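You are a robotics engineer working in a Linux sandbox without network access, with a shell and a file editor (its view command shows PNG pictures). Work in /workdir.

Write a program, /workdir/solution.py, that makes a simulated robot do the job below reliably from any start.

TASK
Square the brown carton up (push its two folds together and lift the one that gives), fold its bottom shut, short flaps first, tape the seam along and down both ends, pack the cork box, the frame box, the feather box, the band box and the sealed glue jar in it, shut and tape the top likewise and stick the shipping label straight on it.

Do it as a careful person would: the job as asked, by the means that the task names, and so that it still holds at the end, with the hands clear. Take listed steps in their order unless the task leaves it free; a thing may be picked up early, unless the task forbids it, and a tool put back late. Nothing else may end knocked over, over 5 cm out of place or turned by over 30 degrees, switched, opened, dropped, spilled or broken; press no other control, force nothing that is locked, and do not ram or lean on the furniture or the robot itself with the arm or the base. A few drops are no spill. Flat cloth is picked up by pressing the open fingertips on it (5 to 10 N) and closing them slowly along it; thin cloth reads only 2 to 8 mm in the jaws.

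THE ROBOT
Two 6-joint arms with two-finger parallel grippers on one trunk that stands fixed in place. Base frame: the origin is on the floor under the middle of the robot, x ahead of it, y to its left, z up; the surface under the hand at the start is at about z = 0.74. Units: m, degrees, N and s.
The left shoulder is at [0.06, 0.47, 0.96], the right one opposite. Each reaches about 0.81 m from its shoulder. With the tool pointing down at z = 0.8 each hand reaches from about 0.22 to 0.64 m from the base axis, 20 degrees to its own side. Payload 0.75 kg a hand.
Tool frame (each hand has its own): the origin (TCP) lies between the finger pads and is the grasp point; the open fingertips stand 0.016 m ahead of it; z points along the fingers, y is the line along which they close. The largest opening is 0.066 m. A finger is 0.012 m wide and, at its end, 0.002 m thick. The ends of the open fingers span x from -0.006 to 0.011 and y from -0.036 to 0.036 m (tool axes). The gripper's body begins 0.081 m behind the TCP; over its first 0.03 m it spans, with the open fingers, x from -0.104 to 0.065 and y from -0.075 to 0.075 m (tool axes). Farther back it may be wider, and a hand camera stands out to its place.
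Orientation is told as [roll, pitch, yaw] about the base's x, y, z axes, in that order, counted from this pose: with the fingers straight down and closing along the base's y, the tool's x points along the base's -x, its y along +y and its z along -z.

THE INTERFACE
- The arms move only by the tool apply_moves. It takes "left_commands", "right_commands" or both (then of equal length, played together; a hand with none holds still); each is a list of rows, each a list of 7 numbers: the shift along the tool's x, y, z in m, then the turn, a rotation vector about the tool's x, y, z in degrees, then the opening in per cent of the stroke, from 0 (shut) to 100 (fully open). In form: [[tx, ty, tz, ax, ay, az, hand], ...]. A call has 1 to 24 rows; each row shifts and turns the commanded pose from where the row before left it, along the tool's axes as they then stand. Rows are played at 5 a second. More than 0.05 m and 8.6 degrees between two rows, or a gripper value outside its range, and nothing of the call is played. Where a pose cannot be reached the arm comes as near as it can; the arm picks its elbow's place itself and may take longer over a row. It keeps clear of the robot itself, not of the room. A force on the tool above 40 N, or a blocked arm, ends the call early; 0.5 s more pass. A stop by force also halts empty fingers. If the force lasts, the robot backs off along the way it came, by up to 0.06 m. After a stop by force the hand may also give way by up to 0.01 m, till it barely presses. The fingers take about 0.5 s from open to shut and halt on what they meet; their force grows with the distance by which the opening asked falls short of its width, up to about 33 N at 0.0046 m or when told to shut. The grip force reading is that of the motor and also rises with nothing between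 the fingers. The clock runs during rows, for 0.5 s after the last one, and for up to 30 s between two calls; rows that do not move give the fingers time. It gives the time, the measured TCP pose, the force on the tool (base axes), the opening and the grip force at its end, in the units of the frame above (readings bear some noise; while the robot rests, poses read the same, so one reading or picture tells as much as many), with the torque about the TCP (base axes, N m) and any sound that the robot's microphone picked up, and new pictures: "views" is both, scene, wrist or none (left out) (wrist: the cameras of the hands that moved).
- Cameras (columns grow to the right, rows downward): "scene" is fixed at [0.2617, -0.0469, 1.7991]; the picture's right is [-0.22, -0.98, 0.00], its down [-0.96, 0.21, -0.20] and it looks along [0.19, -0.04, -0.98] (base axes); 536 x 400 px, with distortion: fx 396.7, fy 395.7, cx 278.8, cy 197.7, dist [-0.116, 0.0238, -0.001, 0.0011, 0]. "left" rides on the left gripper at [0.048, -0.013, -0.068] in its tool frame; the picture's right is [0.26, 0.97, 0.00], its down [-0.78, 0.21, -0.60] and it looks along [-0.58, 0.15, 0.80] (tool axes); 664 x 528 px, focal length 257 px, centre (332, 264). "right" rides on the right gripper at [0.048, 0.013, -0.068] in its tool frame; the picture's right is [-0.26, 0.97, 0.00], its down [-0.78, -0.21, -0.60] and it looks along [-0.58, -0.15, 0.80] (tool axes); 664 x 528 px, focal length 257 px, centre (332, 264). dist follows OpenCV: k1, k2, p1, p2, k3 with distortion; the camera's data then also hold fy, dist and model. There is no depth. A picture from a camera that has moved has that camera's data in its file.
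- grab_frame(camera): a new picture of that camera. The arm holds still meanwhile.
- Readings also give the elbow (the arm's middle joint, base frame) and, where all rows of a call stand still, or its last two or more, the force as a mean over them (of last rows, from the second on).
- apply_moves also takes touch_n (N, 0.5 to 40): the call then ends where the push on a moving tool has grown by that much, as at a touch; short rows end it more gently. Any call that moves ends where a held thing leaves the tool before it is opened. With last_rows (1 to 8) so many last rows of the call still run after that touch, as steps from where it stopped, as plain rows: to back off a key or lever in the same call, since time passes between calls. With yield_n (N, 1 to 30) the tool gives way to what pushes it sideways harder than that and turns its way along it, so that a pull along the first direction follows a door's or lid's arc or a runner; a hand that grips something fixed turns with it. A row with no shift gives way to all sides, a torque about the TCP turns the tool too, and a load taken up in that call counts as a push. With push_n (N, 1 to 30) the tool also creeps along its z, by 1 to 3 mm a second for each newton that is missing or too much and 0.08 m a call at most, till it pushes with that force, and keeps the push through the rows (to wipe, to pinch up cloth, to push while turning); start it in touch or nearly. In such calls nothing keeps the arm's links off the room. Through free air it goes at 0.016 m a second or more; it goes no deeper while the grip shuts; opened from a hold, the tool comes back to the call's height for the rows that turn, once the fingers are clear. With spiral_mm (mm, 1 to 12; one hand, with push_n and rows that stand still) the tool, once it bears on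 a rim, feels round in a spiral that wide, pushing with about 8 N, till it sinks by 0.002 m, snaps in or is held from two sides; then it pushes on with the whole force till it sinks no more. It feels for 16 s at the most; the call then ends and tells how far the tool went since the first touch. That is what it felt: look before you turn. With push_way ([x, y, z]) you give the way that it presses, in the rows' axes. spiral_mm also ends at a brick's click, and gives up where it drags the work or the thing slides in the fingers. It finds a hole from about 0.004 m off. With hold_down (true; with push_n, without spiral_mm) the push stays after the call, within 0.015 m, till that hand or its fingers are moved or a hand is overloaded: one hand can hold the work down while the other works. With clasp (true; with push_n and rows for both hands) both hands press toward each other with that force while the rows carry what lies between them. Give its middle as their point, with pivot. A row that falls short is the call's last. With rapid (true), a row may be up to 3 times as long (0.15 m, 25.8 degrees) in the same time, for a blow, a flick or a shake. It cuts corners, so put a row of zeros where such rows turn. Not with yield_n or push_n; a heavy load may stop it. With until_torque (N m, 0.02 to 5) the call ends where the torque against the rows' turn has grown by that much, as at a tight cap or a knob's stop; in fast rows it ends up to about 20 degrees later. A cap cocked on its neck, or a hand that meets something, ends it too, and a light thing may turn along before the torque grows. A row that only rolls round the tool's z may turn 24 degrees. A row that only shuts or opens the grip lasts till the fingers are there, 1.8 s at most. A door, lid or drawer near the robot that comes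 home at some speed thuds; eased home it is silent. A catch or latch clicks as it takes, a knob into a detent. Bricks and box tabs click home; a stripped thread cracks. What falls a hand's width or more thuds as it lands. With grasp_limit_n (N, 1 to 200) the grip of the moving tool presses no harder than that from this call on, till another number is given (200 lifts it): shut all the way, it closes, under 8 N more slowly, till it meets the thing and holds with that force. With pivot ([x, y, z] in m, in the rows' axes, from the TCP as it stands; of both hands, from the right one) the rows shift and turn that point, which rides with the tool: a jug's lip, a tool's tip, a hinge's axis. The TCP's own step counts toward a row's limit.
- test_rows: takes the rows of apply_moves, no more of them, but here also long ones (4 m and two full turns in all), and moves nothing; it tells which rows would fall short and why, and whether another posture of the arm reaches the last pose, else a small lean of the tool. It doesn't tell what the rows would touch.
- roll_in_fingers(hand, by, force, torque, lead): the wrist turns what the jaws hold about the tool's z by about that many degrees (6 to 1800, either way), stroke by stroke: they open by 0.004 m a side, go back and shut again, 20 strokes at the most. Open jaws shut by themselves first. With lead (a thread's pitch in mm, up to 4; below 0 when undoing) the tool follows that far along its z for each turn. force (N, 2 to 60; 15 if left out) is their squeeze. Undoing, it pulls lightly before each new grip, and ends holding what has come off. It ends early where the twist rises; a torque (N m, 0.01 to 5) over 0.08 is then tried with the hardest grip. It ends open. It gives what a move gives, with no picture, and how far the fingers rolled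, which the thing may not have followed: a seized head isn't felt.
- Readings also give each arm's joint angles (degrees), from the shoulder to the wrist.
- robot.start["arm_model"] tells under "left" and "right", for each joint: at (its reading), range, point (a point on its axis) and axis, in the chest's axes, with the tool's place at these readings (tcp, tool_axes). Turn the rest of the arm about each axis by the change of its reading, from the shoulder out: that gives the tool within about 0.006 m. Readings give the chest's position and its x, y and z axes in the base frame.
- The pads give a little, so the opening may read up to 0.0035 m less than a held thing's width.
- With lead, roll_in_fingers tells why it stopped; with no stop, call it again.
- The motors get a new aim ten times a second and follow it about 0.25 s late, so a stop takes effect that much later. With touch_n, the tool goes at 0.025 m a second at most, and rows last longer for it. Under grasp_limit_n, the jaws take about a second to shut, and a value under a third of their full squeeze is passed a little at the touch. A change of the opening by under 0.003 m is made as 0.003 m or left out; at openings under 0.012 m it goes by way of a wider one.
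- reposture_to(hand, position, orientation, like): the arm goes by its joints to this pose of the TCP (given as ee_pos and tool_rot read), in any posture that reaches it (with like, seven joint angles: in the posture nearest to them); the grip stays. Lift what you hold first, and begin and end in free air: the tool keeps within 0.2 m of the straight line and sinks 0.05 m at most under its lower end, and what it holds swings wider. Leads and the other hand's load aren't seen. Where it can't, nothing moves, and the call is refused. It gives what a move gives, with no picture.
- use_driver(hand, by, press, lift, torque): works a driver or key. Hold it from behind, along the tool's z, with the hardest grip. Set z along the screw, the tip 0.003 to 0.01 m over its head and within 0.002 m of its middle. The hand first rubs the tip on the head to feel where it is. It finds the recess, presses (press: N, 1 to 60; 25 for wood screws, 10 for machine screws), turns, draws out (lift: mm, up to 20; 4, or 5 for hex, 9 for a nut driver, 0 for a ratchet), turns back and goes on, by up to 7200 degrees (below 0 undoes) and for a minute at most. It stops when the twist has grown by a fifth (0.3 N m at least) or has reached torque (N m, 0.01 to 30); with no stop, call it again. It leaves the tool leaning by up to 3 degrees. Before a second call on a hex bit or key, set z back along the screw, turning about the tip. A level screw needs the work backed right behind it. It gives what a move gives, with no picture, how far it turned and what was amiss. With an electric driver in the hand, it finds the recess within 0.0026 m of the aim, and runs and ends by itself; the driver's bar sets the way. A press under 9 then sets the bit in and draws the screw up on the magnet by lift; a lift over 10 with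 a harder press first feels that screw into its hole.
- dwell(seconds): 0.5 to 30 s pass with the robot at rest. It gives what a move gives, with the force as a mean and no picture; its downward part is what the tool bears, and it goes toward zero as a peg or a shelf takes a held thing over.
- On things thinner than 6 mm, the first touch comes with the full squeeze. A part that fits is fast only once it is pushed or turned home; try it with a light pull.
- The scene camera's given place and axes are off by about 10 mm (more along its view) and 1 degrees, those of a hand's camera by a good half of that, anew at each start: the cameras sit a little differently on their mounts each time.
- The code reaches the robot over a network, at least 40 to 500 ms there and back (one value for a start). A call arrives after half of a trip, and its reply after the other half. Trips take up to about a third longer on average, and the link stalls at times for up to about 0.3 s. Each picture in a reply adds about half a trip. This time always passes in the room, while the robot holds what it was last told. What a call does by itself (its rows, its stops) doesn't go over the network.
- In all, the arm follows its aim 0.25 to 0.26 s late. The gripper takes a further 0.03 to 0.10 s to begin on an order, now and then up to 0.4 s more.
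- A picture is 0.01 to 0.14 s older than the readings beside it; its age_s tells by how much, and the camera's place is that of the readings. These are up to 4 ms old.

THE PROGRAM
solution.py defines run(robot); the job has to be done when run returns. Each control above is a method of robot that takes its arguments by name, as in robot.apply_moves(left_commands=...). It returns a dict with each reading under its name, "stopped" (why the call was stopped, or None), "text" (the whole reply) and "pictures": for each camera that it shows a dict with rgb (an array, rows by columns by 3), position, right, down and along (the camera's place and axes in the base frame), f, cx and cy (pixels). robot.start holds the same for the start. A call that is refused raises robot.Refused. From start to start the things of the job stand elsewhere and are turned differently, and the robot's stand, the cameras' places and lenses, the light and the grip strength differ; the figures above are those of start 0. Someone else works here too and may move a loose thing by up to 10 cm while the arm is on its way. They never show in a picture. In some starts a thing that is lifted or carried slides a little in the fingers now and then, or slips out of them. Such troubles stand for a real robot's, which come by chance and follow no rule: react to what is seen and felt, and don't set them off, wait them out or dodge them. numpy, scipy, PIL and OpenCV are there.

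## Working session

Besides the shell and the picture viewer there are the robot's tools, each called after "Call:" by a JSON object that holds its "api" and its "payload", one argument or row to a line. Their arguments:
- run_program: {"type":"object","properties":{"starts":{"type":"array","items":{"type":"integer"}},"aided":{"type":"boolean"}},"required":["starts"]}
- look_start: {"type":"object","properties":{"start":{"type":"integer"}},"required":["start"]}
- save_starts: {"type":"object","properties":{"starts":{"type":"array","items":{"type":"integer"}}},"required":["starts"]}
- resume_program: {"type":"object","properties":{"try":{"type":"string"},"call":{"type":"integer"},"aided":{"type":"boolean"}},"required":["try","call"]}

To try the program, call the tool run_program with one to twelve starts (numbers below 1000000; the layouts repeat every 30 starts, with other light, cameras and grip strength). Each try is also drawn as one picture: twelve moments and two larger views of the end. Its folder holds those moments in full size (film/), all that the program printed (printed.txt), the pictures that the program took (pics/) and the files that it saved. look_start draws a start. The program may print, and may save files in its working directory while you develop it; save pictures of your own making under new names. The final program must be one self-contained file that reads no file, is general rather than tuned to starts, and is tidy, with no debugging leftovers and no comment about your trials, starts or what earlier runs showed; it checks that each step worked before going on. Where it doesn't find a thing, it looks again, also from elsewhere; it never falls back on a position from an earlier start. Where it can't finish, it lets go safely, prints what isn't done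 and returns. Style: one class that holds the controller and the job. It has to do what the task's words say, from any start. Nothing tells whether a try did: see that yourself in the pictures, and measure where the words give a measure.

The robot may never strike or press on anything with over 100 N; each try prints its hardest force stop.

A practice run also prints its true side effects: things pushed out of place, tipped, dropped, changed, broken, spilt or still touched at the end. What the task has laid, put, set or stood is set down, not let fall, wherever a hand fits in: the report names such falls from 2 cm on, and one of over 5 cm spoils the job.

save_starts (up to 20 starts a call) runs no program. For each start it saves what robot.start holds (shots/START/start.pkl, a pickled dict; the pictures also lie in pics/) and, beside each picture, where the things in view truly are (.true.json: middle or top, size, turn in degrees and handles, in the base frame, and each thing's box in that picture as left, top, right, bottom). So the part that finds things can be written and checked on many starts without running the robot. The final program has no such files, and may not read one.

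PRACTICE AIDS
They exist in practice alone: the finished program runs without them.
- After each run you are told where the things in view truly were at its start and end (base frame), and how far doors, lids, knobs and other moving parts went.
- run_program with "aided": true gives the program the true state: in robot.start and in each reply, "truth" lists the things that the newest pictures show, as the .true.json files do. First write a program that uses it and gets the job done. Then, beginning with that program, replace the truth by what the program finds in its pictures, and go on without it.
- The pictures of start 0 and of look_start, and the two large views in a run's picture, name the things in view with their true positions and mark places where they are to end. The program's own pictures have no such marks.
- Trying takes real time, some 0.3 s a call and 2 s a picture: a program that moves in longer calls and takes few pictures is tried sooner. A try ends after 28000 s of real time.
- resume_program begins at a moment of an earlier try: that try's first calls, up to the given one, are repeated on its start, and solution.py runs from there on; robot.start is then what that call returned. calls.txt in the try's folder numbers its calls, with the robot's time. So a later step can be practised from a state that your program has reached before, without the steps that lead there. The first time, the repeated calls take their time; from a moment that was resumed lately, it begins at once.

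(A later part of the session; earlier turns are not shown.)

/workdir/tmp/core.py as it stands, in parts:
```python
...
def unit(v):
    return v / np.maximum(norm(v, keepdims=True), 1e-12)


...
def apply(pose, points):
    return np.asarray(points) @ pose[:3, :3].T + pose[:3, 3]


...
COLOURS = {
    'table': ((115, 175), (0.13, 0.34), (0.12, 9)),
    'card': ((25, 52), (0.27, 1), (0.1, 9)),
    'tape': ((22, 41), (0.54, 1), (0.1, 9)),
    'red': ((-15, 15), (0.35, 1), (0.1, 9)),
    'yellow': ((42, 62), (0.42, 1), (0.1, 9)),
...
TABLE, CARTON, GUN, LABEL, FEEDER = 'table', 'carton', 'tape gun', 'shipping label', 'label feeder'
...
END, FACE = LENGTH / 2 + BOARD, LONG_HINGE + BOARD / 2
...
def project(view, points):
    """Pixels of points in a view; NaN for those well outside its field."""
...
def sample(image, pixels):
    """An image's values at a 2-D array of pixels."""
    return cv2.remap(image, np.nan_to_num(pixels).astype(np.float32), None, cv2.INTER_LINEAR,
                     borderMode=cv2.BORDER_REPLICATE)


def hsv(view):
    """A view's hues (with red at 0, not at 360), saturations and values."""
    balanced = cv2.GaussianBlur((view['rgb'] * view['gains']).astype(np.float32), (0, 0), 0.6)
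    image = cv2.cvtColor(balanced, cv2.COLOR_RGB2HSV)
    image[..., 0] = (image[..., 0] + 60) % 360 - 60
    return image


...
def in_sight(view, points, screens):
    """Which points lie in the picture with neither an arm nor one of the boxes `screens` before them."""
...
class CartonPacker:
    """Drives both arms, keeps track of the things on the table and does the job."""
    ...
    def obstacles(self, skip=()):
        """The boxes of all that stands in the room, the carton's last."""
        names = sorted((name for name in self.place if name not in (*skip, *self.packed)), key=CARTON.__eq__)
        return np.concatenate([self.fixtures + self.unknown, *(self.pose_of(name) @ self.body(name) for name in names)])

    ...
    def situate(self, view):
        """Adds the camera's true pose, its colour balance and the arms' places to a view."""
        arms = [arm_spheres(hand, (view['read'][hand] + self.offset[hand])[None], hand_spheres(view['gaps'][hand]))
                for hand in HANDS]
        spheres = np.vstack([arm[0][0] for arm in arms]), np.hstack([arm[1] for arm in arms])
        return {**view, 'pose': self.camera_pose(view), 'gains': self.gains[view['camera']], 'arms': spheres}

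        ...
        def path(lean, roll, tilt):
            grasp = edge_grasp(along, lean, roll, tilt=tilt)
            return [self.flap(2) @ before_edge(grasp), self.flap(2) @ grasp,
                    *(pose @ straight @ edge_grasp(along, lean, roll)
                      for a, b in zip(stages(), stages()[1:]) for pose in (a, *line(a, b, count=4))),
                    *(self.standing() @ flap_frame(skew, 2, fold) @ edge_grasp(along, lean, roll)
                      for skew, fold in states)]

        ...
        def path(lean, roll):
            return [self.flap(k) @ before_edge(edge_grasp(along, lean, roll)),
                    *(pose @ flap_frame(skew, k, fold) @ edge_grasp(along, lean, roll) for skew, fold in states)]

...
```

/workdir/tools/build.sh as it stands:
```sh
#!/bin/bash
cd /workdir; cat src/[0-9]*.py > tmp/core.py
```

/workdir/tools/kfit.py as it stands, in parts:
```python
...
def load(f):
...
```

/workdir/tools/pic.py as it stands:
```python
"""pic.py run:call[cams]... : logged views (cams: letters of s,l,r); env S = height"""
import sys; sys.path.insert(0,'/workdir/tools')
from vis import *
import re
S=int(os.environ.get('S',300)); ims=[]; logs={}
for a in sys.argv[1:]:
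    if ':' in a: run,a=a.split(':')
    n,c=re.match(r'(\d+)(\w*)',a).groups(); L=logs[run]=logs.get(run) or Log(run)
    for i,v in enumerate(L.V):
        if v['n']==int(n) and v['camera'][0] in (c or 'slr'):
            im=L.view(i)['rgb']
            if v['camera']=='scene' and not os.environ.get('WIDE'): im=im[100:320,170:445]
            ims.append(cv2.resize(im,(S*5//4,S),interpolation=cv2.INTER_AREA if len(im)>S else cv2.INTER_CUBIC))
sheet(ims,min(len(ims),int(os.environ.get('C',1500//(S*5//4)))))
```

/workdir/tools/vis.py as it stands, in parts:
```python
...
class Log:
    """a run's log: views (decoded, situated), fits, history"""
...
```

```bash
cd /workdir && S=400 C=3 python3 tools/pic.py 119_start107:276 277 278 119_start218:325 326 327 400 401 402 2>&1 | tail -3; grep -n "^27[3-9]\|^ *27[3-9]" runs/119_start107/calls.txt | cut -c1-120; ls runs/119_start107 | head -20; grep -h " tape \[" runs/11[2-9]*/printed.txt | cut -c1-40 | sort -k3 | awk '{$1="";print}' | sort | uniq -c | sort -k1 -n -r | head -40
```

```text
273:273 753.0 s apply_moves
274:274 759.3 s apply_moves
275:275 760.9 s apply_moves
276:276 766.6 s apply_moves
277:277 767.7 s apply_moves
278:278 768.7 s apply_moves
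279:279 775.4 s apply_moves
calls.txt
film
film.png
log.pkl
marks.pkl
pics
printed.txt
solution.py
      4  tape [0.93 1. 0.93] [92. 89. 90.
      4  tape [0.93 1. 0.93] [90. 88. 90.
      2  tape [0.93 1. 0.93] [92. 87. 90.
      2  tape [0.93 1. 0.93] [88. 89. 90.
      2  tape [0.93 1. 0.93] [88. 87. 90.
      2  tape [0.93 0.99 0.93] [93. 88. 90.
      2  tape [0.93 0.99 0.93] [88. 89. 90.
      2  tape [0.93 0.99 0.93] [88. 88. 90.
      2  tape [0.93 0.37 0. ] [91. 88. 90.
      1  tape [0.93 1. 0.97] [93. 89. 90.
      1  tape [0.93 1. 0.97] [89. 88. 90.
      1  tape [0.93 1. 0.93] [93. 89. 90.
      1  tape [0.93 1. 0.93] [93. 88. 90.
      1  tape [0.93 1. 0.93] [92. 88. 90.
      1  tape [0.93 1. 0.93] [92. 86. 90.
      1  tape [0.93 1. 0.93] [91. 91. 90.
      1  tape [0.93 1. 0.93] [91. 90. 90.
      1  tape [0.93 1. 0.93] [91. 88. 90.
      1  tape [0.93 1. 0.93] [89. 89. 90.
      1  tape [0.93 1. 0.93] [89. 88. 90.
      1  tape [0.93 1. 0.93] [89. 82. 90.
      1  tape [0.93 1. 0.93] [88. 91. 90.
      1  tape [0.93 1. 0.93] [88. 90. 90.
      1  tape [0.93 1. 0.93] [88. 88. 90.
      1  tape [0.93 1. 0. ] [88. 86. 90.
      1  tape [0.93 0.99 0.93] [93. 87. 90.
      1  tape [0.93 0.99 0.93] [92. 89. 90.
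      1  tape [0.93 0.99 0.93] [91. 89. 90.
      1  tape [0.93 0.99 0.93] [90. 87. 90.
      1  tape [0.93 0.99 0.93] [89. 90. 90.
      1  tape [0.93 0.99 0.93] [89. 88. 90.
      1  tape [0.93 0.99 0.93] [88. 87. 90.
      1  tape [0.93 0.99 0.88] [92. 88. 90.
      1  tape [0.93 0.98 0.93] [92. 88. 90.
      1  tape [0.93 0.98 0.93] [89. 88. 90.
      1  tape [0.93 0.94 0.93] [93. 88. 90.
      1  tape [0.93 0.38 0. ] [91. 88. 90.
      1  tape [0.93 0.34 0. ] [91. 87. 90.
      1  tape [0.93 0.33 0. ] [91. 87. 90.
```

View /workdir/tmp/a.png

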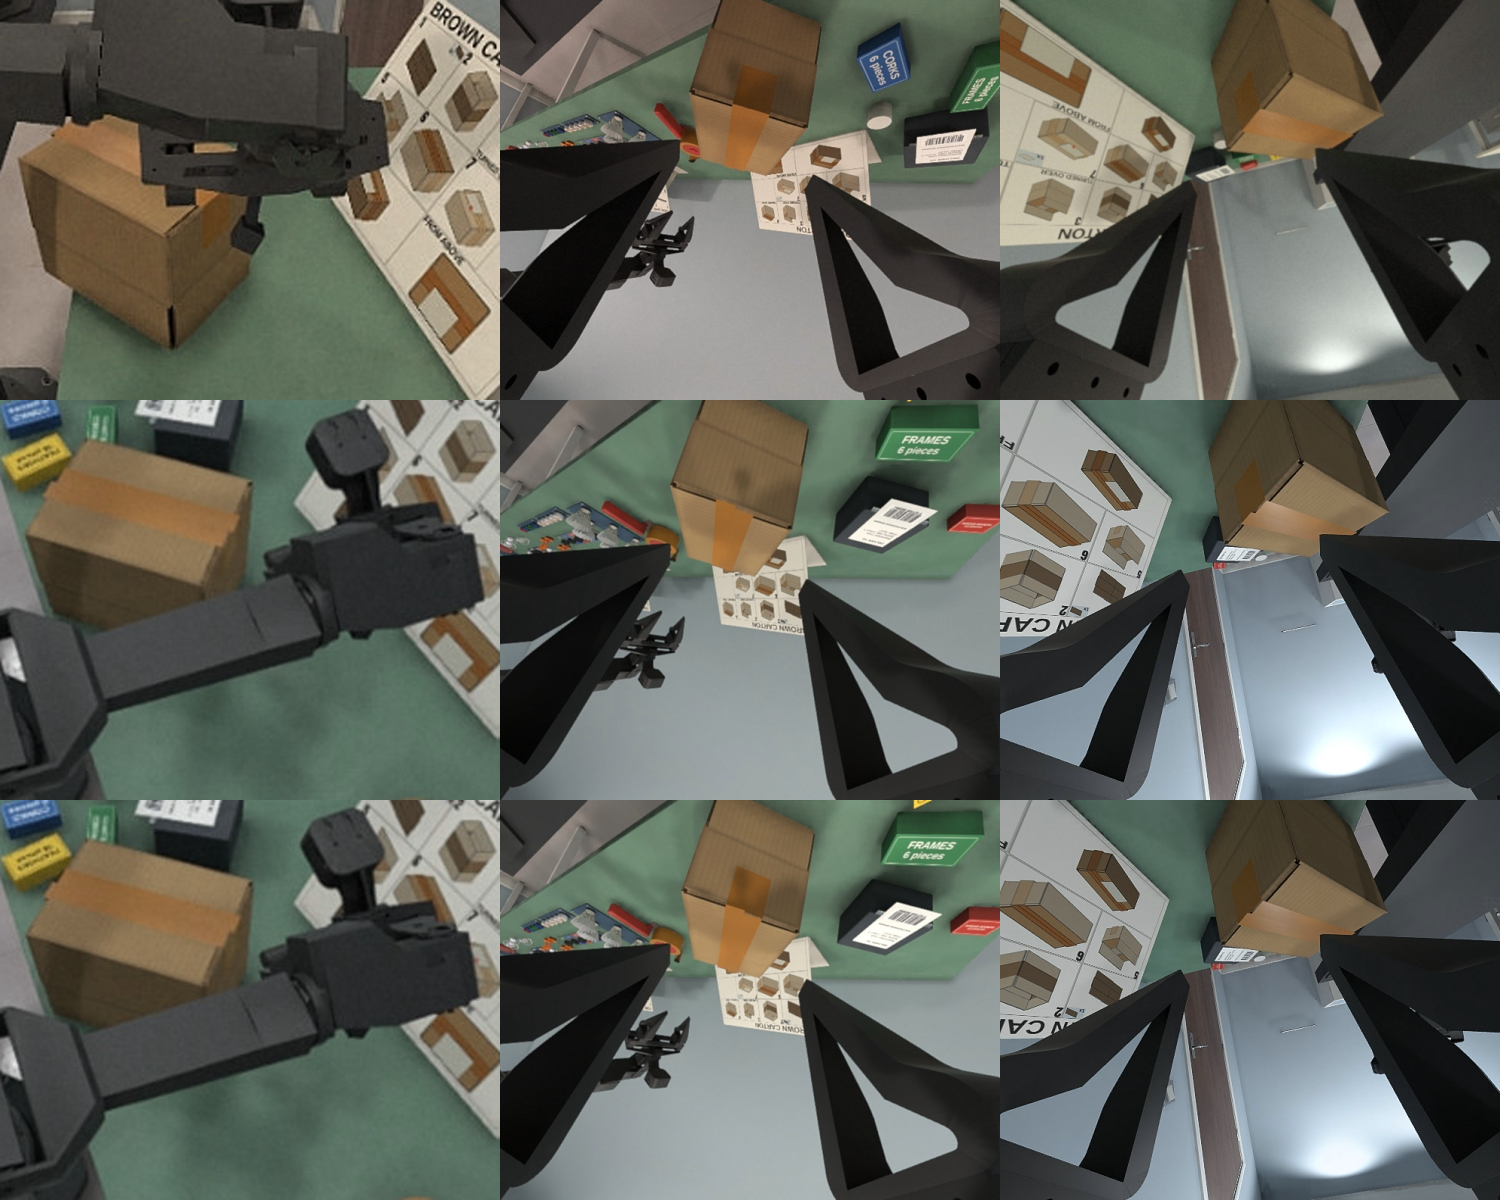

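```bash
cd /workdir && cat tools/vis.py | head -70; cat tmp/cs.py | head -60; cat tmp/collect.py | head -60; ls runs | tail -40 | tr '\n' ' '; ls -la runs/11[2-9]*/log.pkl | wc -l
```

```text
import sys,pickle,time,os,glob; sys.path.insert(0,'/workdir/tmp')
from core import *
np.set_printoptions(precision=3,suppress=True,linewidth=200)
def overlay(P,v,names,crop=None,size=400,full=False):
    S=3; im=cv2.resize(v['rgb'],None,fx=S,fy=S,interpolation=cv2.INTER_CUBIC); A=[]
    for n in names:
        parts={c:P.pose_of(n)@b for c,b in P.parts(n).items()}
        for c,b in parts.items():
            if not c: continue
            sm=edge_points(b,.005); scr=np.concatenate([P.obstacles([n]),*(x for k,x in parts.items() if k!=c)])
            if full: q=on_boxes(b,*sm[:2]); px=project(v,q[in_sight(v,q,np.concatenate([scr,b]))])
            else: i,px,nr=outline(v,b,sm,scr)
            A+=list(px)
            for p in px: cv2.circle(im,tuple(np.int32((p+.5)*S)),1,(0,255,255),-1)
    if crop and len(A):
        A=np.array(A); m=(A.min(0)+A.max(0))/2*S; r=np.ptp(A,axis=0).max()/2*S+30; k=size/2/r
        return cv2.warpAffine(cv2.GaussianBlur(im,(0,0),max(.01,.4/k-.3)),np.array([[k,0,size/2-k*m[0]],[0,k,size/2-k*m[1]]]),(size,size))
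    return cv2.resize(im,(size,size) if crop else (size,size*4//5),interpolation=cv2.INTER_AREA)
def sheet(ims,cols):
    ims=ims+[0*ims[0]]*(-len(ims)%cols); cv2.imwrite('/workdir/tmp/a.png',np.vstack([np.hstack(ims[i:i+cols]) for i in range(0,len(ims),cols)])[...,::-1])
class Log:
    """a run's log: views (decoded, situated), fits, history"""
    def __init__(s,run):
        s.d=glob.glob(f'/workdir/runs/{run}')[0]; s.V,s.F,s.H=pickle.load(open(s.d+'/log.pkl','rb'))
    def view(s,i): v=dict(s.V[i]); v['rgb']=cv2.imdecode(v['rgb'],1); return v
    def packer(s,n,k=-1):
        f=[f for f in s.F if f[0]<=n][k]; P=CartonPacker.__new__(CartonPacker); P.__dict__.update(pickle.loads(f[6])); P.reply=[h for h in s.H if h[0]<=n][-1][1]; return P,f
    def show(s,n,crop=True,size=400,full=False,k=-1):
        P,f=s.packer(n,k); P.place[f[1]]=f[5][1]; P.bends=f[5][2]; P.held={h:x for h,x in P.held.items() if x[0]!=f[1]}
        return [overlay(P,s.view(i),[f[1]],crop,size,full) for i in f[2]]
if __name__=='__main__':
    L=Log(sys.argv[1]); S=int(os.environ.get('S',360)); ims=[i for n in sys.argv[2:] for i in L.show(int(n),not os.environ.get('WIDE'),S,bool(os.environ.get('FULL')),int(os.environ.get('K',-1)))]; sheet(ims,min(len(ims),1500//S))
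import sys; sys.path.insert(0,'/workdir/tools')
from vis import *
def cases(kind,lo=100):
    for p in sorted(glob.glob('/workdir/tmp/cases/*.pkl')):
        if int(os.path.basename(p)[:3])<lo: continue
        for run,l,f,V,reply in pickle.load(open(p,'rb')):
            if l.split()[1]!=kind: continue
            P=CartonPacker.__new__(CartonPacker); P.__dict__.update(pickle.loads(f[6])); P.reply=reply; P.trace=lambda *a:None
            V=[P.situate({**v,'rgb':cv2.imdecode(v['rgb'],1)}) for v in V]
            yield run,l,f,V,P
import sys; sys.path.insert(0,'/workdir/tools')
from vis import *
os.makedirs('/workdir/tmp/cases',exist_ok=True)
for d in sorted(glob.glob('/workdir/runs/*/log.pkl')):
    run=d.split('/')[-2]
    if int(run[:3])<95 or os.path.exists(f'/workdir/tmp/cases/{run}.pkl'): continue
    lines=[l for l in open(d[:-7]+'printed.txt') if re.match(r' *\d+ (fold|lift) ',l)]
    if not lines: continue
    try: L=Log(run)
    except Exception as e: print(run,e); continue
    out=[]
    for l in lines:
        n=int(l.split()[0]); fs=[f for f in L.F if f[0] in (n,n-1)]
        if not fs: continue
        fs=[f for f in fs if f[2]==fs[-1][2]]; f=max(fs,key=lambda f:f[5][0])
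        out.append((run,l,f,[{k:v for k,v in L.V[i].items() if k not in COLOURS} for i in f[2]],[h for h in L.H if h[0]<=n][-1][1]))
    pickle.dump(out,open(f'/workdir/tmp/cases/{run}.pkl','wb'))
111_start46 111_start53 111_start54 111_start62 112_start43 112_start44 112_start45 112_start47 112_start48 112_start49 112_start50 112_start51 112_start71 112_start72 113_start100 113_start101 113_start102 113_start103 113_start104 113_start105 113_start106 113_start107 113_start108 113_start109 118_start106 118_start107 118_start213 118_start219 118_start224 118_start238 118_start248 118_start272 119_start107 119_start200 119_start201 119_start202 119_start203 119_start213 119_start218 119_start266 26
```

```bash
cd /workdir && sed -n '/^def hsv/,/^def [a-z_]*(/p;/^def sample/,/^def [a-z_]*(/p;/^def in_sight/,/^def [a-z_]*(/p' src/*.py; grep -n "^def " src/30_image.py
```

```text
def sample(image, pixels):
    """An image's values at a 2-D array of pixels."""
    return cv2.remap(image, np.nan_to_num(pixels).astype(np.float32), None, cv2.INTER_LINEAR,
                     borderMode=cv2.BORDER_REPLICATE)


def hsv(view):
def hsv(view):
    """A view's hues (with red at 0, not at 360), saturations and values."""
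    balanced = cv2.GaussianBlur((view['rgb'] * view['gains']).astype(np.float32), (0, 0), 0.6)
    image = cv2.cvtColor(balanced, cv2.COLOR_RGB2HSV)
    image[..., 0] = (image[..., 0] + 60) % 360 - 60
    return image


def tinted(view, colour):
def in_sight(view, points, screens):
    """Which points lie in the picture with neither an arm nor one of the boxes `screens` before them."""
    pixels, eye = project(view, points), view['pose'][:3, 3]
    seen = ((pixels > 3) & (pixels < np.subtract(view['rgb'].shape[1::-1], 4))).all(-1)
    rays = points[seen] - eye
    seen[seen] = ~shaded(eye, points[seen], *view['arms']) & (cast(eye, rays, screens) > 1 - 0.003 / norm(rays))
    return seen


def outline(view, boxes, samples, screens):
2:def project(view, points):
15:def unproject(view, pixels):
21:def sample(image, pixels):
27:def hsv(view):
35:def tinted(view, colour):
44:def shaded(eye, points, centres, radii):
52:def parking_pose(hand, eye):
62:def in_sight(view, points, screens):
71:def outline(view, boxes, samples, screens):
86:def nearest_edges(view, colour, pixels, normals, reach):
101:def top_view(views, colour, height, screens):
110:def footprint(parts, colour, pose, radius=64):
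119:def feature_tracks(views):
151:def triangulate(cameras, track, rays, weights):
```

```bash
cd /workdir && cat > tmp/tapecases.py <<'E'
import sys,re; sys.path.insert(0,'/workdir/tools')
from vis import *
out=[]
for d in sorted(glob.glob('/workdir/runs/*/log.pkl')):
    run=d.split('/')[-2]
    if int(run[:3])<104: continue
    lines=[l for l in open(d[:-7]+'printed.txt') if re.match(r' *\d+ tape \[',l)]
    if not lines: continue
    try: L=Log(run)
    except Exception as e: print(run,e); continue
    for l in lines:
        n=int(l.split()[0]); fs=[f for f in L.F if f[0] in (n,n-1) and f[1]==CARTON]
        if not fs: print('nofit',run,n); continue
        f=fs[-1]
        out.append((run,l,f,[{k:v for k,v in L.V[i].items() if k not in COLOURS} for i in f[2]],[h for h in L.H if h[0]<=n][-1][1]))
print(len(out)); pickle.dump(out,open('/workdir/tmp/tapecases.pkl','wb'))
E
tools/build.sh >/dev/null; time python3 tmp/tapecases.py | tail -5; ls -la tmp/tapecases.pkl
cat > tmp/tapeeval.py <<'E'
import sys,re; sys.path.insert(0,'/workdir/tools')
from vis import *
def cases():
    for run,l,f,V,reply in pickle.load(open('/workdir/tmp/tapecases.pkl','rb')):
        P=CartonPacker.__new__(CartonPacker); P.__dict__.update(pickle.loads(f[6])); P.reply=reply; P.trace=lambda *a:None
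        try: V=[P.situate({**v,'rgb':cv2.imdecode(v['rgb'],1)}) for v in V]
        except Exception as e: continue
        P.place[CARTON]=f[5][1]; P.bends=f[5][2]
        yield run,l,V,P
if __name__=='__main__':
  for run,l,V,self in cases():
    s=''
    for start,end in ((-END - 0.034, -END - 0.008), (-END, END), (END + 0.008, END + 0.034)):
        along, across = np.meshgrid(np.arange(start, end, 0.002), np.outer((0.007, 0.012, 0.034, 0.039), (1, -1)))
        spots = np.stack([np.clip(along, -END, END), across, FACE - np.maximum(np.abs(along) - END, 0)], -1)
        outward = self.place[CARTON][:3, :3] @ (Z if start * end < 0 else np.sign(end) * X)
        points= apply(self.place[CARTON], spots); s+=' |'
        for view in V:
            seen = in_sight(view, points.reshape(-1, 3), self.obstacles([CARTON])).reshape(along.shape)
            seen &= unit(view['pose'][:3, 3] - points) @ outward > 0.35
            m=seen.all(0)
            if not m.any(): continue
            px=project(view, points)
            hue = sample(hsv(view), px)[..., 0]
            c=np.log(sample(cv2.GaussianBlur(view['rgb'].astype(np.float32),(0,0),.6),px)+1)
            d=(c[:4]-c[4:]).mean(0)[m]
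            s+=' %s%d h%.1f rg%.0f rb%.0f'%(view['camera'][0],m.sum(),np.median((hue[4:]-hue[:4]).mean(0)[m]),100*np.median(d[:,0]-d[:,1]),100*np.median(d[:,0]-d[:,2]))
    print(run[:3],run[9:],l.split()[0],s)
E
python3 tmp/tapeeval.py | tail -70 | cut -c1-200
```

```text
88
-rw-r--r-- 1 agent agent 19521850 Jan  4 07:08 tmp/tapecases.pkl
110 37 270  | r14 h3.3 rg16 rb52 | s109 h5.7 rg14 rb27 l97 h4.5 rg18 rb49 r77 h5.7 rg9 rb14 | l14 h5.3 rg19 rb52
110 37 699  | r14 h3.2 rg21 rb84 | s109 h5.8 rg15 rb29 l105 h4.4 rg19 rb50 r102 h6.0 rg13 rb23 | l14 h5.6 rg20 rb53
111 31 361  | r14 h3.9 rg18 rb60 | s109 h5.6 rg15 rb33 l108 h4.7 rg19 rb53 r45 h5.5 rg7 rb6 | l14 h4.1 rg22 rb71
111 31 816  | r14 h5.9 rg19 rb60 | s109 h5.4 rg14 rb29 l108 h5.1 rg20 rb53 r45 h6.0 rg8 rb11 | l14 h4.9 rg19 rb57
111 38 359  | r14 h4.9 rg16 rb44 | l109 h5.5 rg19 rb51 r80 h6.6 rg7 rb6 | l14 h5.4 rg22 rb66
111 38 784  | r14 h5.8 rg20 rb69 | l107 h5.2 rg19 rb50 r101 h6.0 rg13 rb24 | l14 h5.3 rg20 rb54
111 39 352  | r14 h4.9 rg16 rb46 | s108 h5.9 rg6 rb4 l94 h4.9 rg19 rb51 r70 h5.7 rg12 rb20 | l14 h4.2 rg20 rb62
111 39 778  | r14 h5.1 rg22 rb79 | s109 h6.8 rg2 rb-9 l96 h5.0 rg19 rb48 r103 h5.4 rg18 rb40 | l14 h4.9 rg18 rb50
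111 40 286  | r14 h5.0 rg18 rb50 | s109 h6.3 rg2 rb-7 l109 h4.9 rg19 rb53 r55 h6.4 rg11 rb18 | l14 h3.4 rg20 rb64
111 40 710  | r14 h4.4 rg20 rb67 | s109 h6.7 rg1 rb-9 l108 h5.1 rg19 rb49 r101 h5.6 rg17 rb37 | l14 h5.4 rg20 rb58
111 46 336  | r14 h3.9 rg16 rb48 | s109 h6.7 rg2 rb-7 l104 h4.8 rg18 rb48 r54 h4.9 rg9 rb14 | l14 h5.3 rg20 rb58
111 46 764  | r14 h4.8 rg20 rb73 | s109 h6.6 rg2 rb-8 l102 h5.1 rg18 rb46 r99 h5.3 rg15 rb31 | l14 h4.4 rg18 rb48
111 53 309  | r14 h5.1 rg19 rb59 | s109 h7.8 rg3 rb-7 l95 h5.2 rg19 rb52 r65 h5.2 rg12 rb29 | l14 h5.5 rg22 rb65
111 53 735  | r14 h2.9 rg17 rb65 | s109 h7.8 rg2 rb-10 l94 h5.3 rg19 rb52 r66 h6.0 rg15 rb32 | l14 h7.6 rg20 rb51
111 54 327  | r14 h4.6 rg19 rb57 | s109 h8.3 rg3 rb-7 l100 h5.6 rg19 rb49 r54 h5.9 rg13 rb26 | l14 h6.3 rg20 rb52
111 54 726  | r14 h5.0 rg18 rb64 | s109 h8.5 rg5 rb-5 l97 h5.5 rg19 rb49 r57 h5.9 rg14 rb29 | l14 h5.7 rg18 rb48
111 62 353  | r14 h2.7 rg17 rb59 | s109 h5.9 rg11 rb16 l100 h4.9 rg18 rb43 r81 h5.4 rg14 rb27 | l14 h4.5 rg20 rb59
111 62 817  | r14 h5.2 rg18 rb63 | s109 h5.3 rg13 rb25 l102 h5.2 rg18 rb43 r81 h6.0 rg14 rb29 | l14 h6.5 rg20 rb49
112 43 279  | r14 h3.8 rg18 rb59 | s109 h5.3 rg12 rb25 l99 h4.6 rg17 rb43 r94 h5.4 rg14 rb30 | l14 h4.3 rg19 rb54
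112 43 807  | r14 h3.0 rg17 rb60 | s109 h5.6 rg12 rb24 l94 h4.8 rg17 rb44 r95 h5.2 rg15 rb34 | l14 h5.3 rg17 rb48
112 44 368  | r14 h5.7 rg18 rb53 | s109 h6.5 rg-2 rb-21 l107 h5.6 rg17 rb46 r51 h5.1 rg13 rb30 | l14 h6.7 rg19 rb49
112 44 842  | r14 h3.8 rg18 rb64 | s109 h6.4 rg-2 rb-20 l107 h5.3 rg17 rb47 r52 h5.0 rg14 rb33 | l14 h6.4 rg18 rb50
112 45 341  | r14 h3.5 rg17 rb61 | s109 h4.6 rg21 rb58 l95 h5.4 rg18 rb45 r93 h6.0 rg14 rb29 | l14 h5.9 rg19 rb52
112 45 771  | r14 h4.5 rg21 rb77 | s109 h4.9 rg21 rb57 l99 h6.1 rg18 rb45 r109 h5.5 rg17 rb39 | l14 h7.1 rg20 rb44
112 47 264  | r14 h5.3 rg16 rb45 | s31 h5.8 rg16 rb40 l102 h4.9 rg18 rb53 r35 h6.2 rg8 rb10 | l14 h4.7 rg23 rb76
112 47 690  | r14 h5.0 rg21 rb80 | s92 h5.7 rg15 rb38 l104 h5.1 rg18 rb52 r95 h5.7 rg18 rb48 | l14 h6.2 rg21 rb54
112 48 281  | r14 h5.2 rg17 rb43 | s109 h6.5 rg3 rb-7 l109 h5.1 rg18 rb47 r80 h5.8 rg13 rb24 | l14 h5.2 rg21 rb55
112 48 767  | r14 h4.0 rg19 rb65 | s109 h7.1 rg2 rb-7 l109 h5.3 rg19 rb45 r101 h5.5 rg14 rb28 | l14 h5.7 rg19 rb45
112 49 276  | r14 h5.9 rg17 rb40 | s109 h5.3 rg14 rb32 l98 h5.3 rg16 rb42 r73 h5.6 rg13 rb28 | l14 h6.5 rg20 rb53
112 49 685  | r14 h6.3 rg22 rb71 | s109 h5.4 rg14 rb32 l102 h4.8 rg17 rb41 r104 h5.7 rg15 rb33 | l14 h6.7 rg19 rb49
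112 50 264  | r14 h3.9 rg18 rb56 | s109 h5.8 rg7 rb7 l101 h5.7 rg17 rb40 r66 h4.9 rg16 rb36 | l14 h6.4 rg18 rb46
112 50 686  | r14 h4.9 rg20 rb71 | s109 h6.4 rg9 rb11 l95 h5.9 rg17 rb36 r95 h5.0 rg19 rb50 | l14 h8.2 rg18 rb35
112 51 301  | r14 h5.1 rg17 rb48 | s109 h5.5 rg14 rb28 l108 h4.9 rg19 rb52 r62 h5.4 rg10 rb16 | l14 h3.5 rg23 rb82
112 51 732  | r14 h4.7 rg20 rb63 | s109 h5.9 rg14 rb26 l106 h5.2 rg19 rb51 r61 h5.9 rg12 rb19 | l14 h5.8 rg22 rb75
112 71 269  | r14 h3.8 rg17 rb51 | s109 h7.5 rg-2 rb-18 l94 h5.1 rg19 rb47 r65 h5.6 rg11 rb18 | l14 h5.6 rg21 rb61
112 71 756  | r14 h1.9 rg17 rb65 | s109 h7.8 rg-1 rb-18 l98 h5.5 rg19 rb49 r64 h6.5 rg12 rb21 | l14 h5.3 rg20 rb58
112 72 407  | r14 h3.8 rg17 rb55 | s21 h3.5 rg22 rb65 l105 h5.1 rg18 rb48 r55 h6.3 rg12 rb19 | l14 h4.4 rg21 rb64
112 72 863  | r14 h3.9 rg18 rb63 | s17 h1.3 rg-2 rb-9 l100 h4.8 rg19 rb50 r54 h6.2 rg13 rb24 | l14 h6.9 rg19 rb48
118 106 351  | r14 h3.2 rg16 rb51 | l102 h5.7 rg18 rb47 r72 h5.8 rg11 rb19 | l14 h4.6 rg20 rb60
118 106 849  | r14 h4.7 rg20 rb75 | l103 h5.5 rg18 rb46 r99 h4.8 rg16 rb35 | l14 h6.0 rg18 rb48
118 219 329  | r14 h4.1 rg16 rb46 | s13 h6.2 rg10 rb11 l98 h4.0 rg19 rb48 r65 h6.2 rg10 rb11 | l14 h3.1 rg22 rb65
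118 219 758  | r14 h3.9 rg22 rb80 | l93 h4.2 rg18 rb45 r90 h6.4 rg14 rb29 | l14 h4.1 rg19 rb51
118 224 288  | r14 h4.1 rg18 rb57 | s109 h5.9 rg14 rb29 l103 h5.6 rg17 rb42 r60 h4.8 rg15 rb35 | s14 h3.6 rg26 rb111 l14 h5.1 rg18 rb50
118 224 725  | r14 h5.7 rg18 rb59 | s109 h5.8 rg18 rb43 l107 h5.4 rg18 rb45 r62 h6.0 rg17 rb38 | s14 h8.0 rg20 rb50 l14 h7.0 rg19 rb48
118 238 293  | r14 h5.2 rg19 rb51 | s8 h14.8 rg25 rb69 l108 h4.7 rg20 rb58 r68 h5.9 rg11 rb20 | l14 h2.9 rg21 rb75
118 238 732  | r14 h4.9 rg18 rb60 | s34 h4.8 rg20 rb59 l108 h4.9 rg20 rb58 r66 h6.4 rg13 rb24 | l14 h4.2 rg19 rb71
118 248 351  | r14 h5.0 rg18 rb50 | l103 h5.2 rg18 rb47 r61 h5.9 rg11 rb20 | l14 h4.9 rg21 rb61
118 248 788  | r14 h4.3 rg19 rb70 | l103 h5.5 rg19 rb48 r97 h5.8 rg17 rb38 | l14 h5.1 rg18 rb51
118 272 332  | r14 h4.3 rg18 rb56 | s102 h3.4 rg22 rb69 l101 h5.6 rg18 rb46 r68 h5.6 rg12 rb22 | l14 h6.0 rg21 rb55
118 272 796  | r14 h5.3 rg20 rb72 | s109 h4.1 rg22 rb66 l100 h5.6 rg18 rb45 r104 h6.0 rg17 rb37 | s1 h2.2 rg21 rb81 l14 h5.6 rg19 rb50
119 107 278  | r14 h4.3 rg16 rb47 | l108 h-0.4 rg19 rb49 r57 h4.9 rg12 rb22 | l14 h-1.2 rg22 rb67
119 107 351  | r14 h3.7 rg16 rb51 | l105 h-0.3 rg18 rb50 r61 h5.3 rg12 rb22 | l14 h-2.6 rg21 rb70
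119 107 423  | r14 h3.8 rg16 rb48 | l109 h-0.4 rg19 rb50 r59 h5.3 rg12 rb22 | l14 h-1.9 rg21 rb69
119 107 495  | r14 h4.8 rg16 rb44 | l109 h-0.7 rg18 rb50 r52 h5.0 rg12 rb25 | l14 h-1.7 rg21 rb67
119 107 566  | r14 h5.3 rg17 rb47 | l109 h-0.6 rg19 rb51 r57 h5.0 rg12 rb23 | l14 h-1.0 rg22 rb68
119 200 264  | r14 h4.6 rg16 rb50 | s109 h6.0 rg14 rb30 l101 h5.7 rg17 rb44 r53 h6.3 rg12 rb20 | l14 h5.8 rg21 rb65
119 200 687  | r14 h5.3 rg19 rb64 | s109 h5.8 rg13 rb28 l97 h5.8 rg17 rb43 r53 h6.2 rg13 rb24 | l14 h5.5 rg18 rb50
119 201 294  | r14 h3.2 rg17 rb52 | s109 h7.2 rg-1 rb-14 l101 h5.3 rg18 rb46 r51 h5.1 rg13 rb24 | l14 h4.6 rg22 rb73
119 201 722  | r14 h5.6 rg21 rb70 | s109 h7.8 rg-0 rb-15 l102 h5.4 rg18 rb46 r50 h5.1 rg14 rb27 | l14 h4.5 rg21 rb73
119 202 284  | r14 h3.7 rg18 rb58 | s109 h6.2 rg14 rb29 l101 h5.6 rg19 rb48 r59 h5.8 rg11 rb19 | l14 h4.9 rg20 rb59
119 202 849  | r14 h6.7 rg18 rb53 | s109 h6.5 rg14 rb29 l106 h5.5 rg19 rb50 r60 h6.4 rg12 rb21 | l14 h6.6 rg20 rb54
119 203 311  | r14 h3.8 rg18 rb57 | s109 h6.1 rg1 rb-9 l105 h4.8 rg19 rb55 r59 h6.1 rg8 rb9 | l14 h4.2 rg21 rb67
119 203 739  | r14 h4.1 rg20 rb73 | s109 h6.6 rg3 rb-5 l107 h4.5 rg20 rb54 r59 h6.3 rg9 rb10 | l14 h5.5 rg21 rb67
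119 213 325  | r14 h3.7 rg17 rb50 | l108 h5.3 rg19 rb56 r52 h6.3 rg8 rb9 | l14 h5.0 rg21 rb64
119 213 735  | r14 h5.5 rg22 rb77 | s14 h8.4 rg19 rb48 l102 h5.2 rg20 rb55 r103 h6.0 rg17 rb39 | l14 h6.3 rg20 rb55
119 218 327  | r14 h4.7 rg18 rb51 | s83 h5.1 rg15 rb35 l103 h4.6 rg19 rb55 r66 h5.9 rg7 rb8 | l14 h-0.1 rg0 rb0
119 218 402  | r14 h3.5 rg16 rb50 | s79 h5.2 rg15 rb35 l102 h5.1 rg20 rb54 r68 h5.8 rg8 rb7 | l14 h4.3 rg22 rb68
119 218 874  | r14 h5.2 rg21 rb73 | s109 h6.0 rg14 rb30 l99 h5.3 rg20 rb53 r101 h5.4 rg16 rb33 | l14 h6.1 rg22 rb62
119 266 330  | r14 h4.1 rg17 rb49 | s70 h5.4 rg16 rb37 l103 h5.0 rg18 rb49 r76 h6.3 rg7 rb7 | l14 h4.8 rg22 rb68
119 266 760  | r14 h4.6 rg17 rb63 | s44 h5.5 rg16 rb33 l104 h5.4 rg19 rb49 r75 h6.3 rg8 rb11 | l14 h5.5 rg21 rb57
real	0m7.154s
user	0m6.433s
sys	0m0.598s
```

```bash
cd /workdir && grep -n "gains" src/*.py | cut -c1-220; sed -n '/def balance/,/^    def [a-z_]*(self/p' src/50_vision.py | head -40; sed -n '/^def tinted/,/^def shaded/p' src/30_image.py; grep -n -A14 "^COLOURS" src/*.py | cut -c1-170
cat > tmp/g.py <<'E'
import sys; sys.path.insert(0,'/workdir/tmp')
from tapeeval import *
seen=set()
for run,l,V,P in cases():
    if run in seen: continue
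    seen.add(run); print(run, *[(v['camera'][0],np.round(v['gains']*255,2).tolist()) for v in V])
E
python3 tmp/g.py | tail -30
```

```text
src/30_image.py:29:    balanced = cv2.GaussianBlur((view['rgb'] * view['gains']).astype(np.float32), (0, 0), 0.6)
src/40_motion.py:13:        self.gains = {camera: np.ones(3) / 255 for camera in self.mount}
src/50_vision.py:34:        return {**view, 'pose': self.camera_pose(view), 'gains': self.gains[view['camera']], 'arms': spheres}
src/50_vision.py:65:        for camera in self.gains:
src/50_vision.py:67:            self.gains[camera] = TABLE_GREEN / pixels.mean(0)
def tinted(view, colour):
    """How surely each pixel has a colour, from 0 to 1."""
    if colour not in view:
        image, (low, high) = hsv(view), np.array(COLOURS[colour], np.float32).T
        inside = np.minimum(image - low, high - image) / np.float32([4, 0.04, 0.04])
        view[colour] = np.uint8(255 * np.clip(inside.min(-1) + 0.5, 0, 1))
    return view[colour] / np.float32(255)


def shaded(eye, points, centres, radii):
src/20_shapes.py:79:COLOURS = {
src/20_shapes.py-80-    'table': ((115, 175), (0.13, 0.34), (0.12, 9)),
src/20_shapes.py-81-    'card': ((25, 52), (0.27, 1), (0.1, 9)),
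src/20_shapes.py-82-    'tape': ((22, 41), (0.54, 1), (0.1, 9)),
src/20_shapes.py-83-    'red': ((-15, 15), (0.35, 1), (0.1, 9)),
src/20_shapes.py-84-    'yellow': ((42, 62), (0.42, 1), (0.1, 9)),
src/20_shapes.py-85-    'green': ((120, 160), (0.35, 1), (0.08, 9)),
src/20_shapes.py-86-    'blue': ((200, 230), (0.36, 1), (0.1, 9)),
src/20_shapes.py-87-    'white': ((-180, 360), (-1, 0.12), (0.36, 9)),
src/20_shapes.py-88-    'pale': ((-180, 360), (-1, 0.18), (0.22, 9)),
src/20_shapes.py-89-}
src/20_shapes.py-90-
src/20_shapes.py-91-# The things of the job, each in its own frame.
src/20_shapes.py-92-TABLE, CARTON, GUN, LABEL, FEEDER = 'table', 'carton', 'tape gun', 'shipping label', 'label feeder'
src/20_shapes.py-93-CORKS, FRAMES, FEATHERS, BANDS, JAR = 'cork box', 'frame box', 'feather box', 'band box', 'glue jar'
111_start39 ('s', [1.23, 1.22, 1.19]) ('l', [1.09, 1.12, 1.11]) ('r', [1.07, 1.08, 1.06])
111_start40 ('s', [1.13, 1.15, 1.14]) ('l', [1.24, 1.28, 1.29]) ('r', [1.14, 1.15, 1.13])
111_start46 ('s', [0.96, 1.0, 1.05]) ('l', [0.95, 1.02, 1.04]) ('r', [1.14, 1.18, 1.18])
111_start53 ('s', [1.04, 1.06, 1.06]) ('l', [1.08, 1.12, 1.12]) ('r', [0.93, 0.98, 1.0])
111_start54 ('s', [1.03, 1.05, 1.09]) ('l', [0.98, 1.04, 1.11]) ('r', [1.02, 1.07, 1.14])
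111_start62 ('s', [1.14, 1.15, 1.14]) ('l', [1.26, 1.29, 1.31]) ('r', [1.21, 1.21, 1.2])
112_start43 ('s', [1.05, 1.06, 1.05]) ('l', [0.89, 0.96, 1.01]) ('r', [1.06, 1.07, 1.11])
112_start44 ('s', [0.83, 0.91, 0.95]) ('l', [0.91, 0.86, 0.82]) ('r', [0.92, 0.96, 0.98])
112_start45 ('s', [1.06, 1.11, 1.12]) ('l', [0.97, 0.99, 0.98]) ('r', [1.06, 1.08, 1.08])
112_start47 ('s', [0.83, 0.83, 0.81]) ('l', [0.91, 0.96, 0.97]) ('r', [1.01, 1.03, 1.03])
112_start48 ('s', [1.05, 1.04, 1.0]) ('l', [1.08, 1.07, 1.02]) ('r', [1.22, 1.21, 1.16])
112_start49 ('s', [0.91, 0.91, 0.87]) ('l', [1.1, 1.08, 1.02]) ('r', [0.95, 0.96, 0.93])
112_start50 ('s', [1.2, 1.3, 1.3]) ('l', [1.08, 1.09, 1.02]) ('r', [1.1, 1.11, 1.06])
112_start51 ('s', [1.17, 1.14, 1.13]) ('l', [1.08, 1.08, 1.06]) ('r', [1.09, 1.17, 1.23])
112_start71 ('s', [1.21, 1.19, 1.17]) ('l', [1.21, 1.2, 1.17]) ('r', [1.08, 1.13, 1.13])
112_start72 ('s', [1.13, 1.16, 1.16]) ('l', [1.1, 1.13, 1.11]) ('r', [1.13, 1.13, 1.11])
118_start106 ('s', [1.24, 1.26, 1.26]) ('l', [0.96, 0.98, 0.98]) ('r', [1.04, 1.1, 1.13])
118_start219 ('s', [1.22, 1.22, 1.16]) ('l', [1.14, 1.24, 1.3]) ('r', [1.16, 1.14, 1.1])
118_start224 ('s', [1.04, 1.05, 1.01]) ('l', [0.99, 1.04, 1.03]) ('r', [0.99, 1.08, 1.1])
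118_start238 ('s', [1.16, 1.19, 1.24]) ('l', [1.02, 1.09, 1.14]) ('r', [1.02, 1.07, 1.14])
118_start248 ('s', [1.1, 1.12, 1.14]) ('l', [1.02, 1.09, 1.12]) ('r', [0.99, 1.01, 1.0])
118_start272 ('s', [1.17, 1.21, 1.22]) ('l', [0.93, 0.96, 0.95]) ('r', [1.02, 1.08, 1.1])
119_start107 ('s', [1.19, 1.25, 1.36]) ('l', [1.31, 1.31, 1.49]) ('r', [1.11, 1.16, 1.26])
119_start200 ('s', [0.8, 0.86, 0.88]) ('l', [0.91, 0.96, 0.97]) ('r', [0.8, 0.83, 0.84])
119_start201 ('s', [1.19, 1.24, 1.36]) ('l', [1.08, 1.14, 1.23]) ('r', [1.24, 1.28, 1.42])
119_start202 ('s', [1.02, 1.04, 1.05]) ('l', [1.16, 1.17, 1.16]) ('r', [1.02, 1.05, 1.06])
119_start203 ('s', [1.09, 1.13, 1.15]) ('l', [1.13, 1.16, 1.18]) ('r', [1.17, 1.24, 1.27])
119_start213 ('s', [1.01, 1.07, 1.11]) ('l', [0.91, 0.98, 1.02]) ('r', [1.04, 1.06, 1.07])
119_start218 ('s', [1.16, 1.18, 1.17]) ('l', [0.95, 1.0, 1.04]) ('r', [1.19, 1.18, 1.15])
119_start266 ('s', [1.07, 1.13, 1.18]) ('l', [1.02, 1.07, 1.1]) ('r', [0.84, 0.9, 0.96])
```

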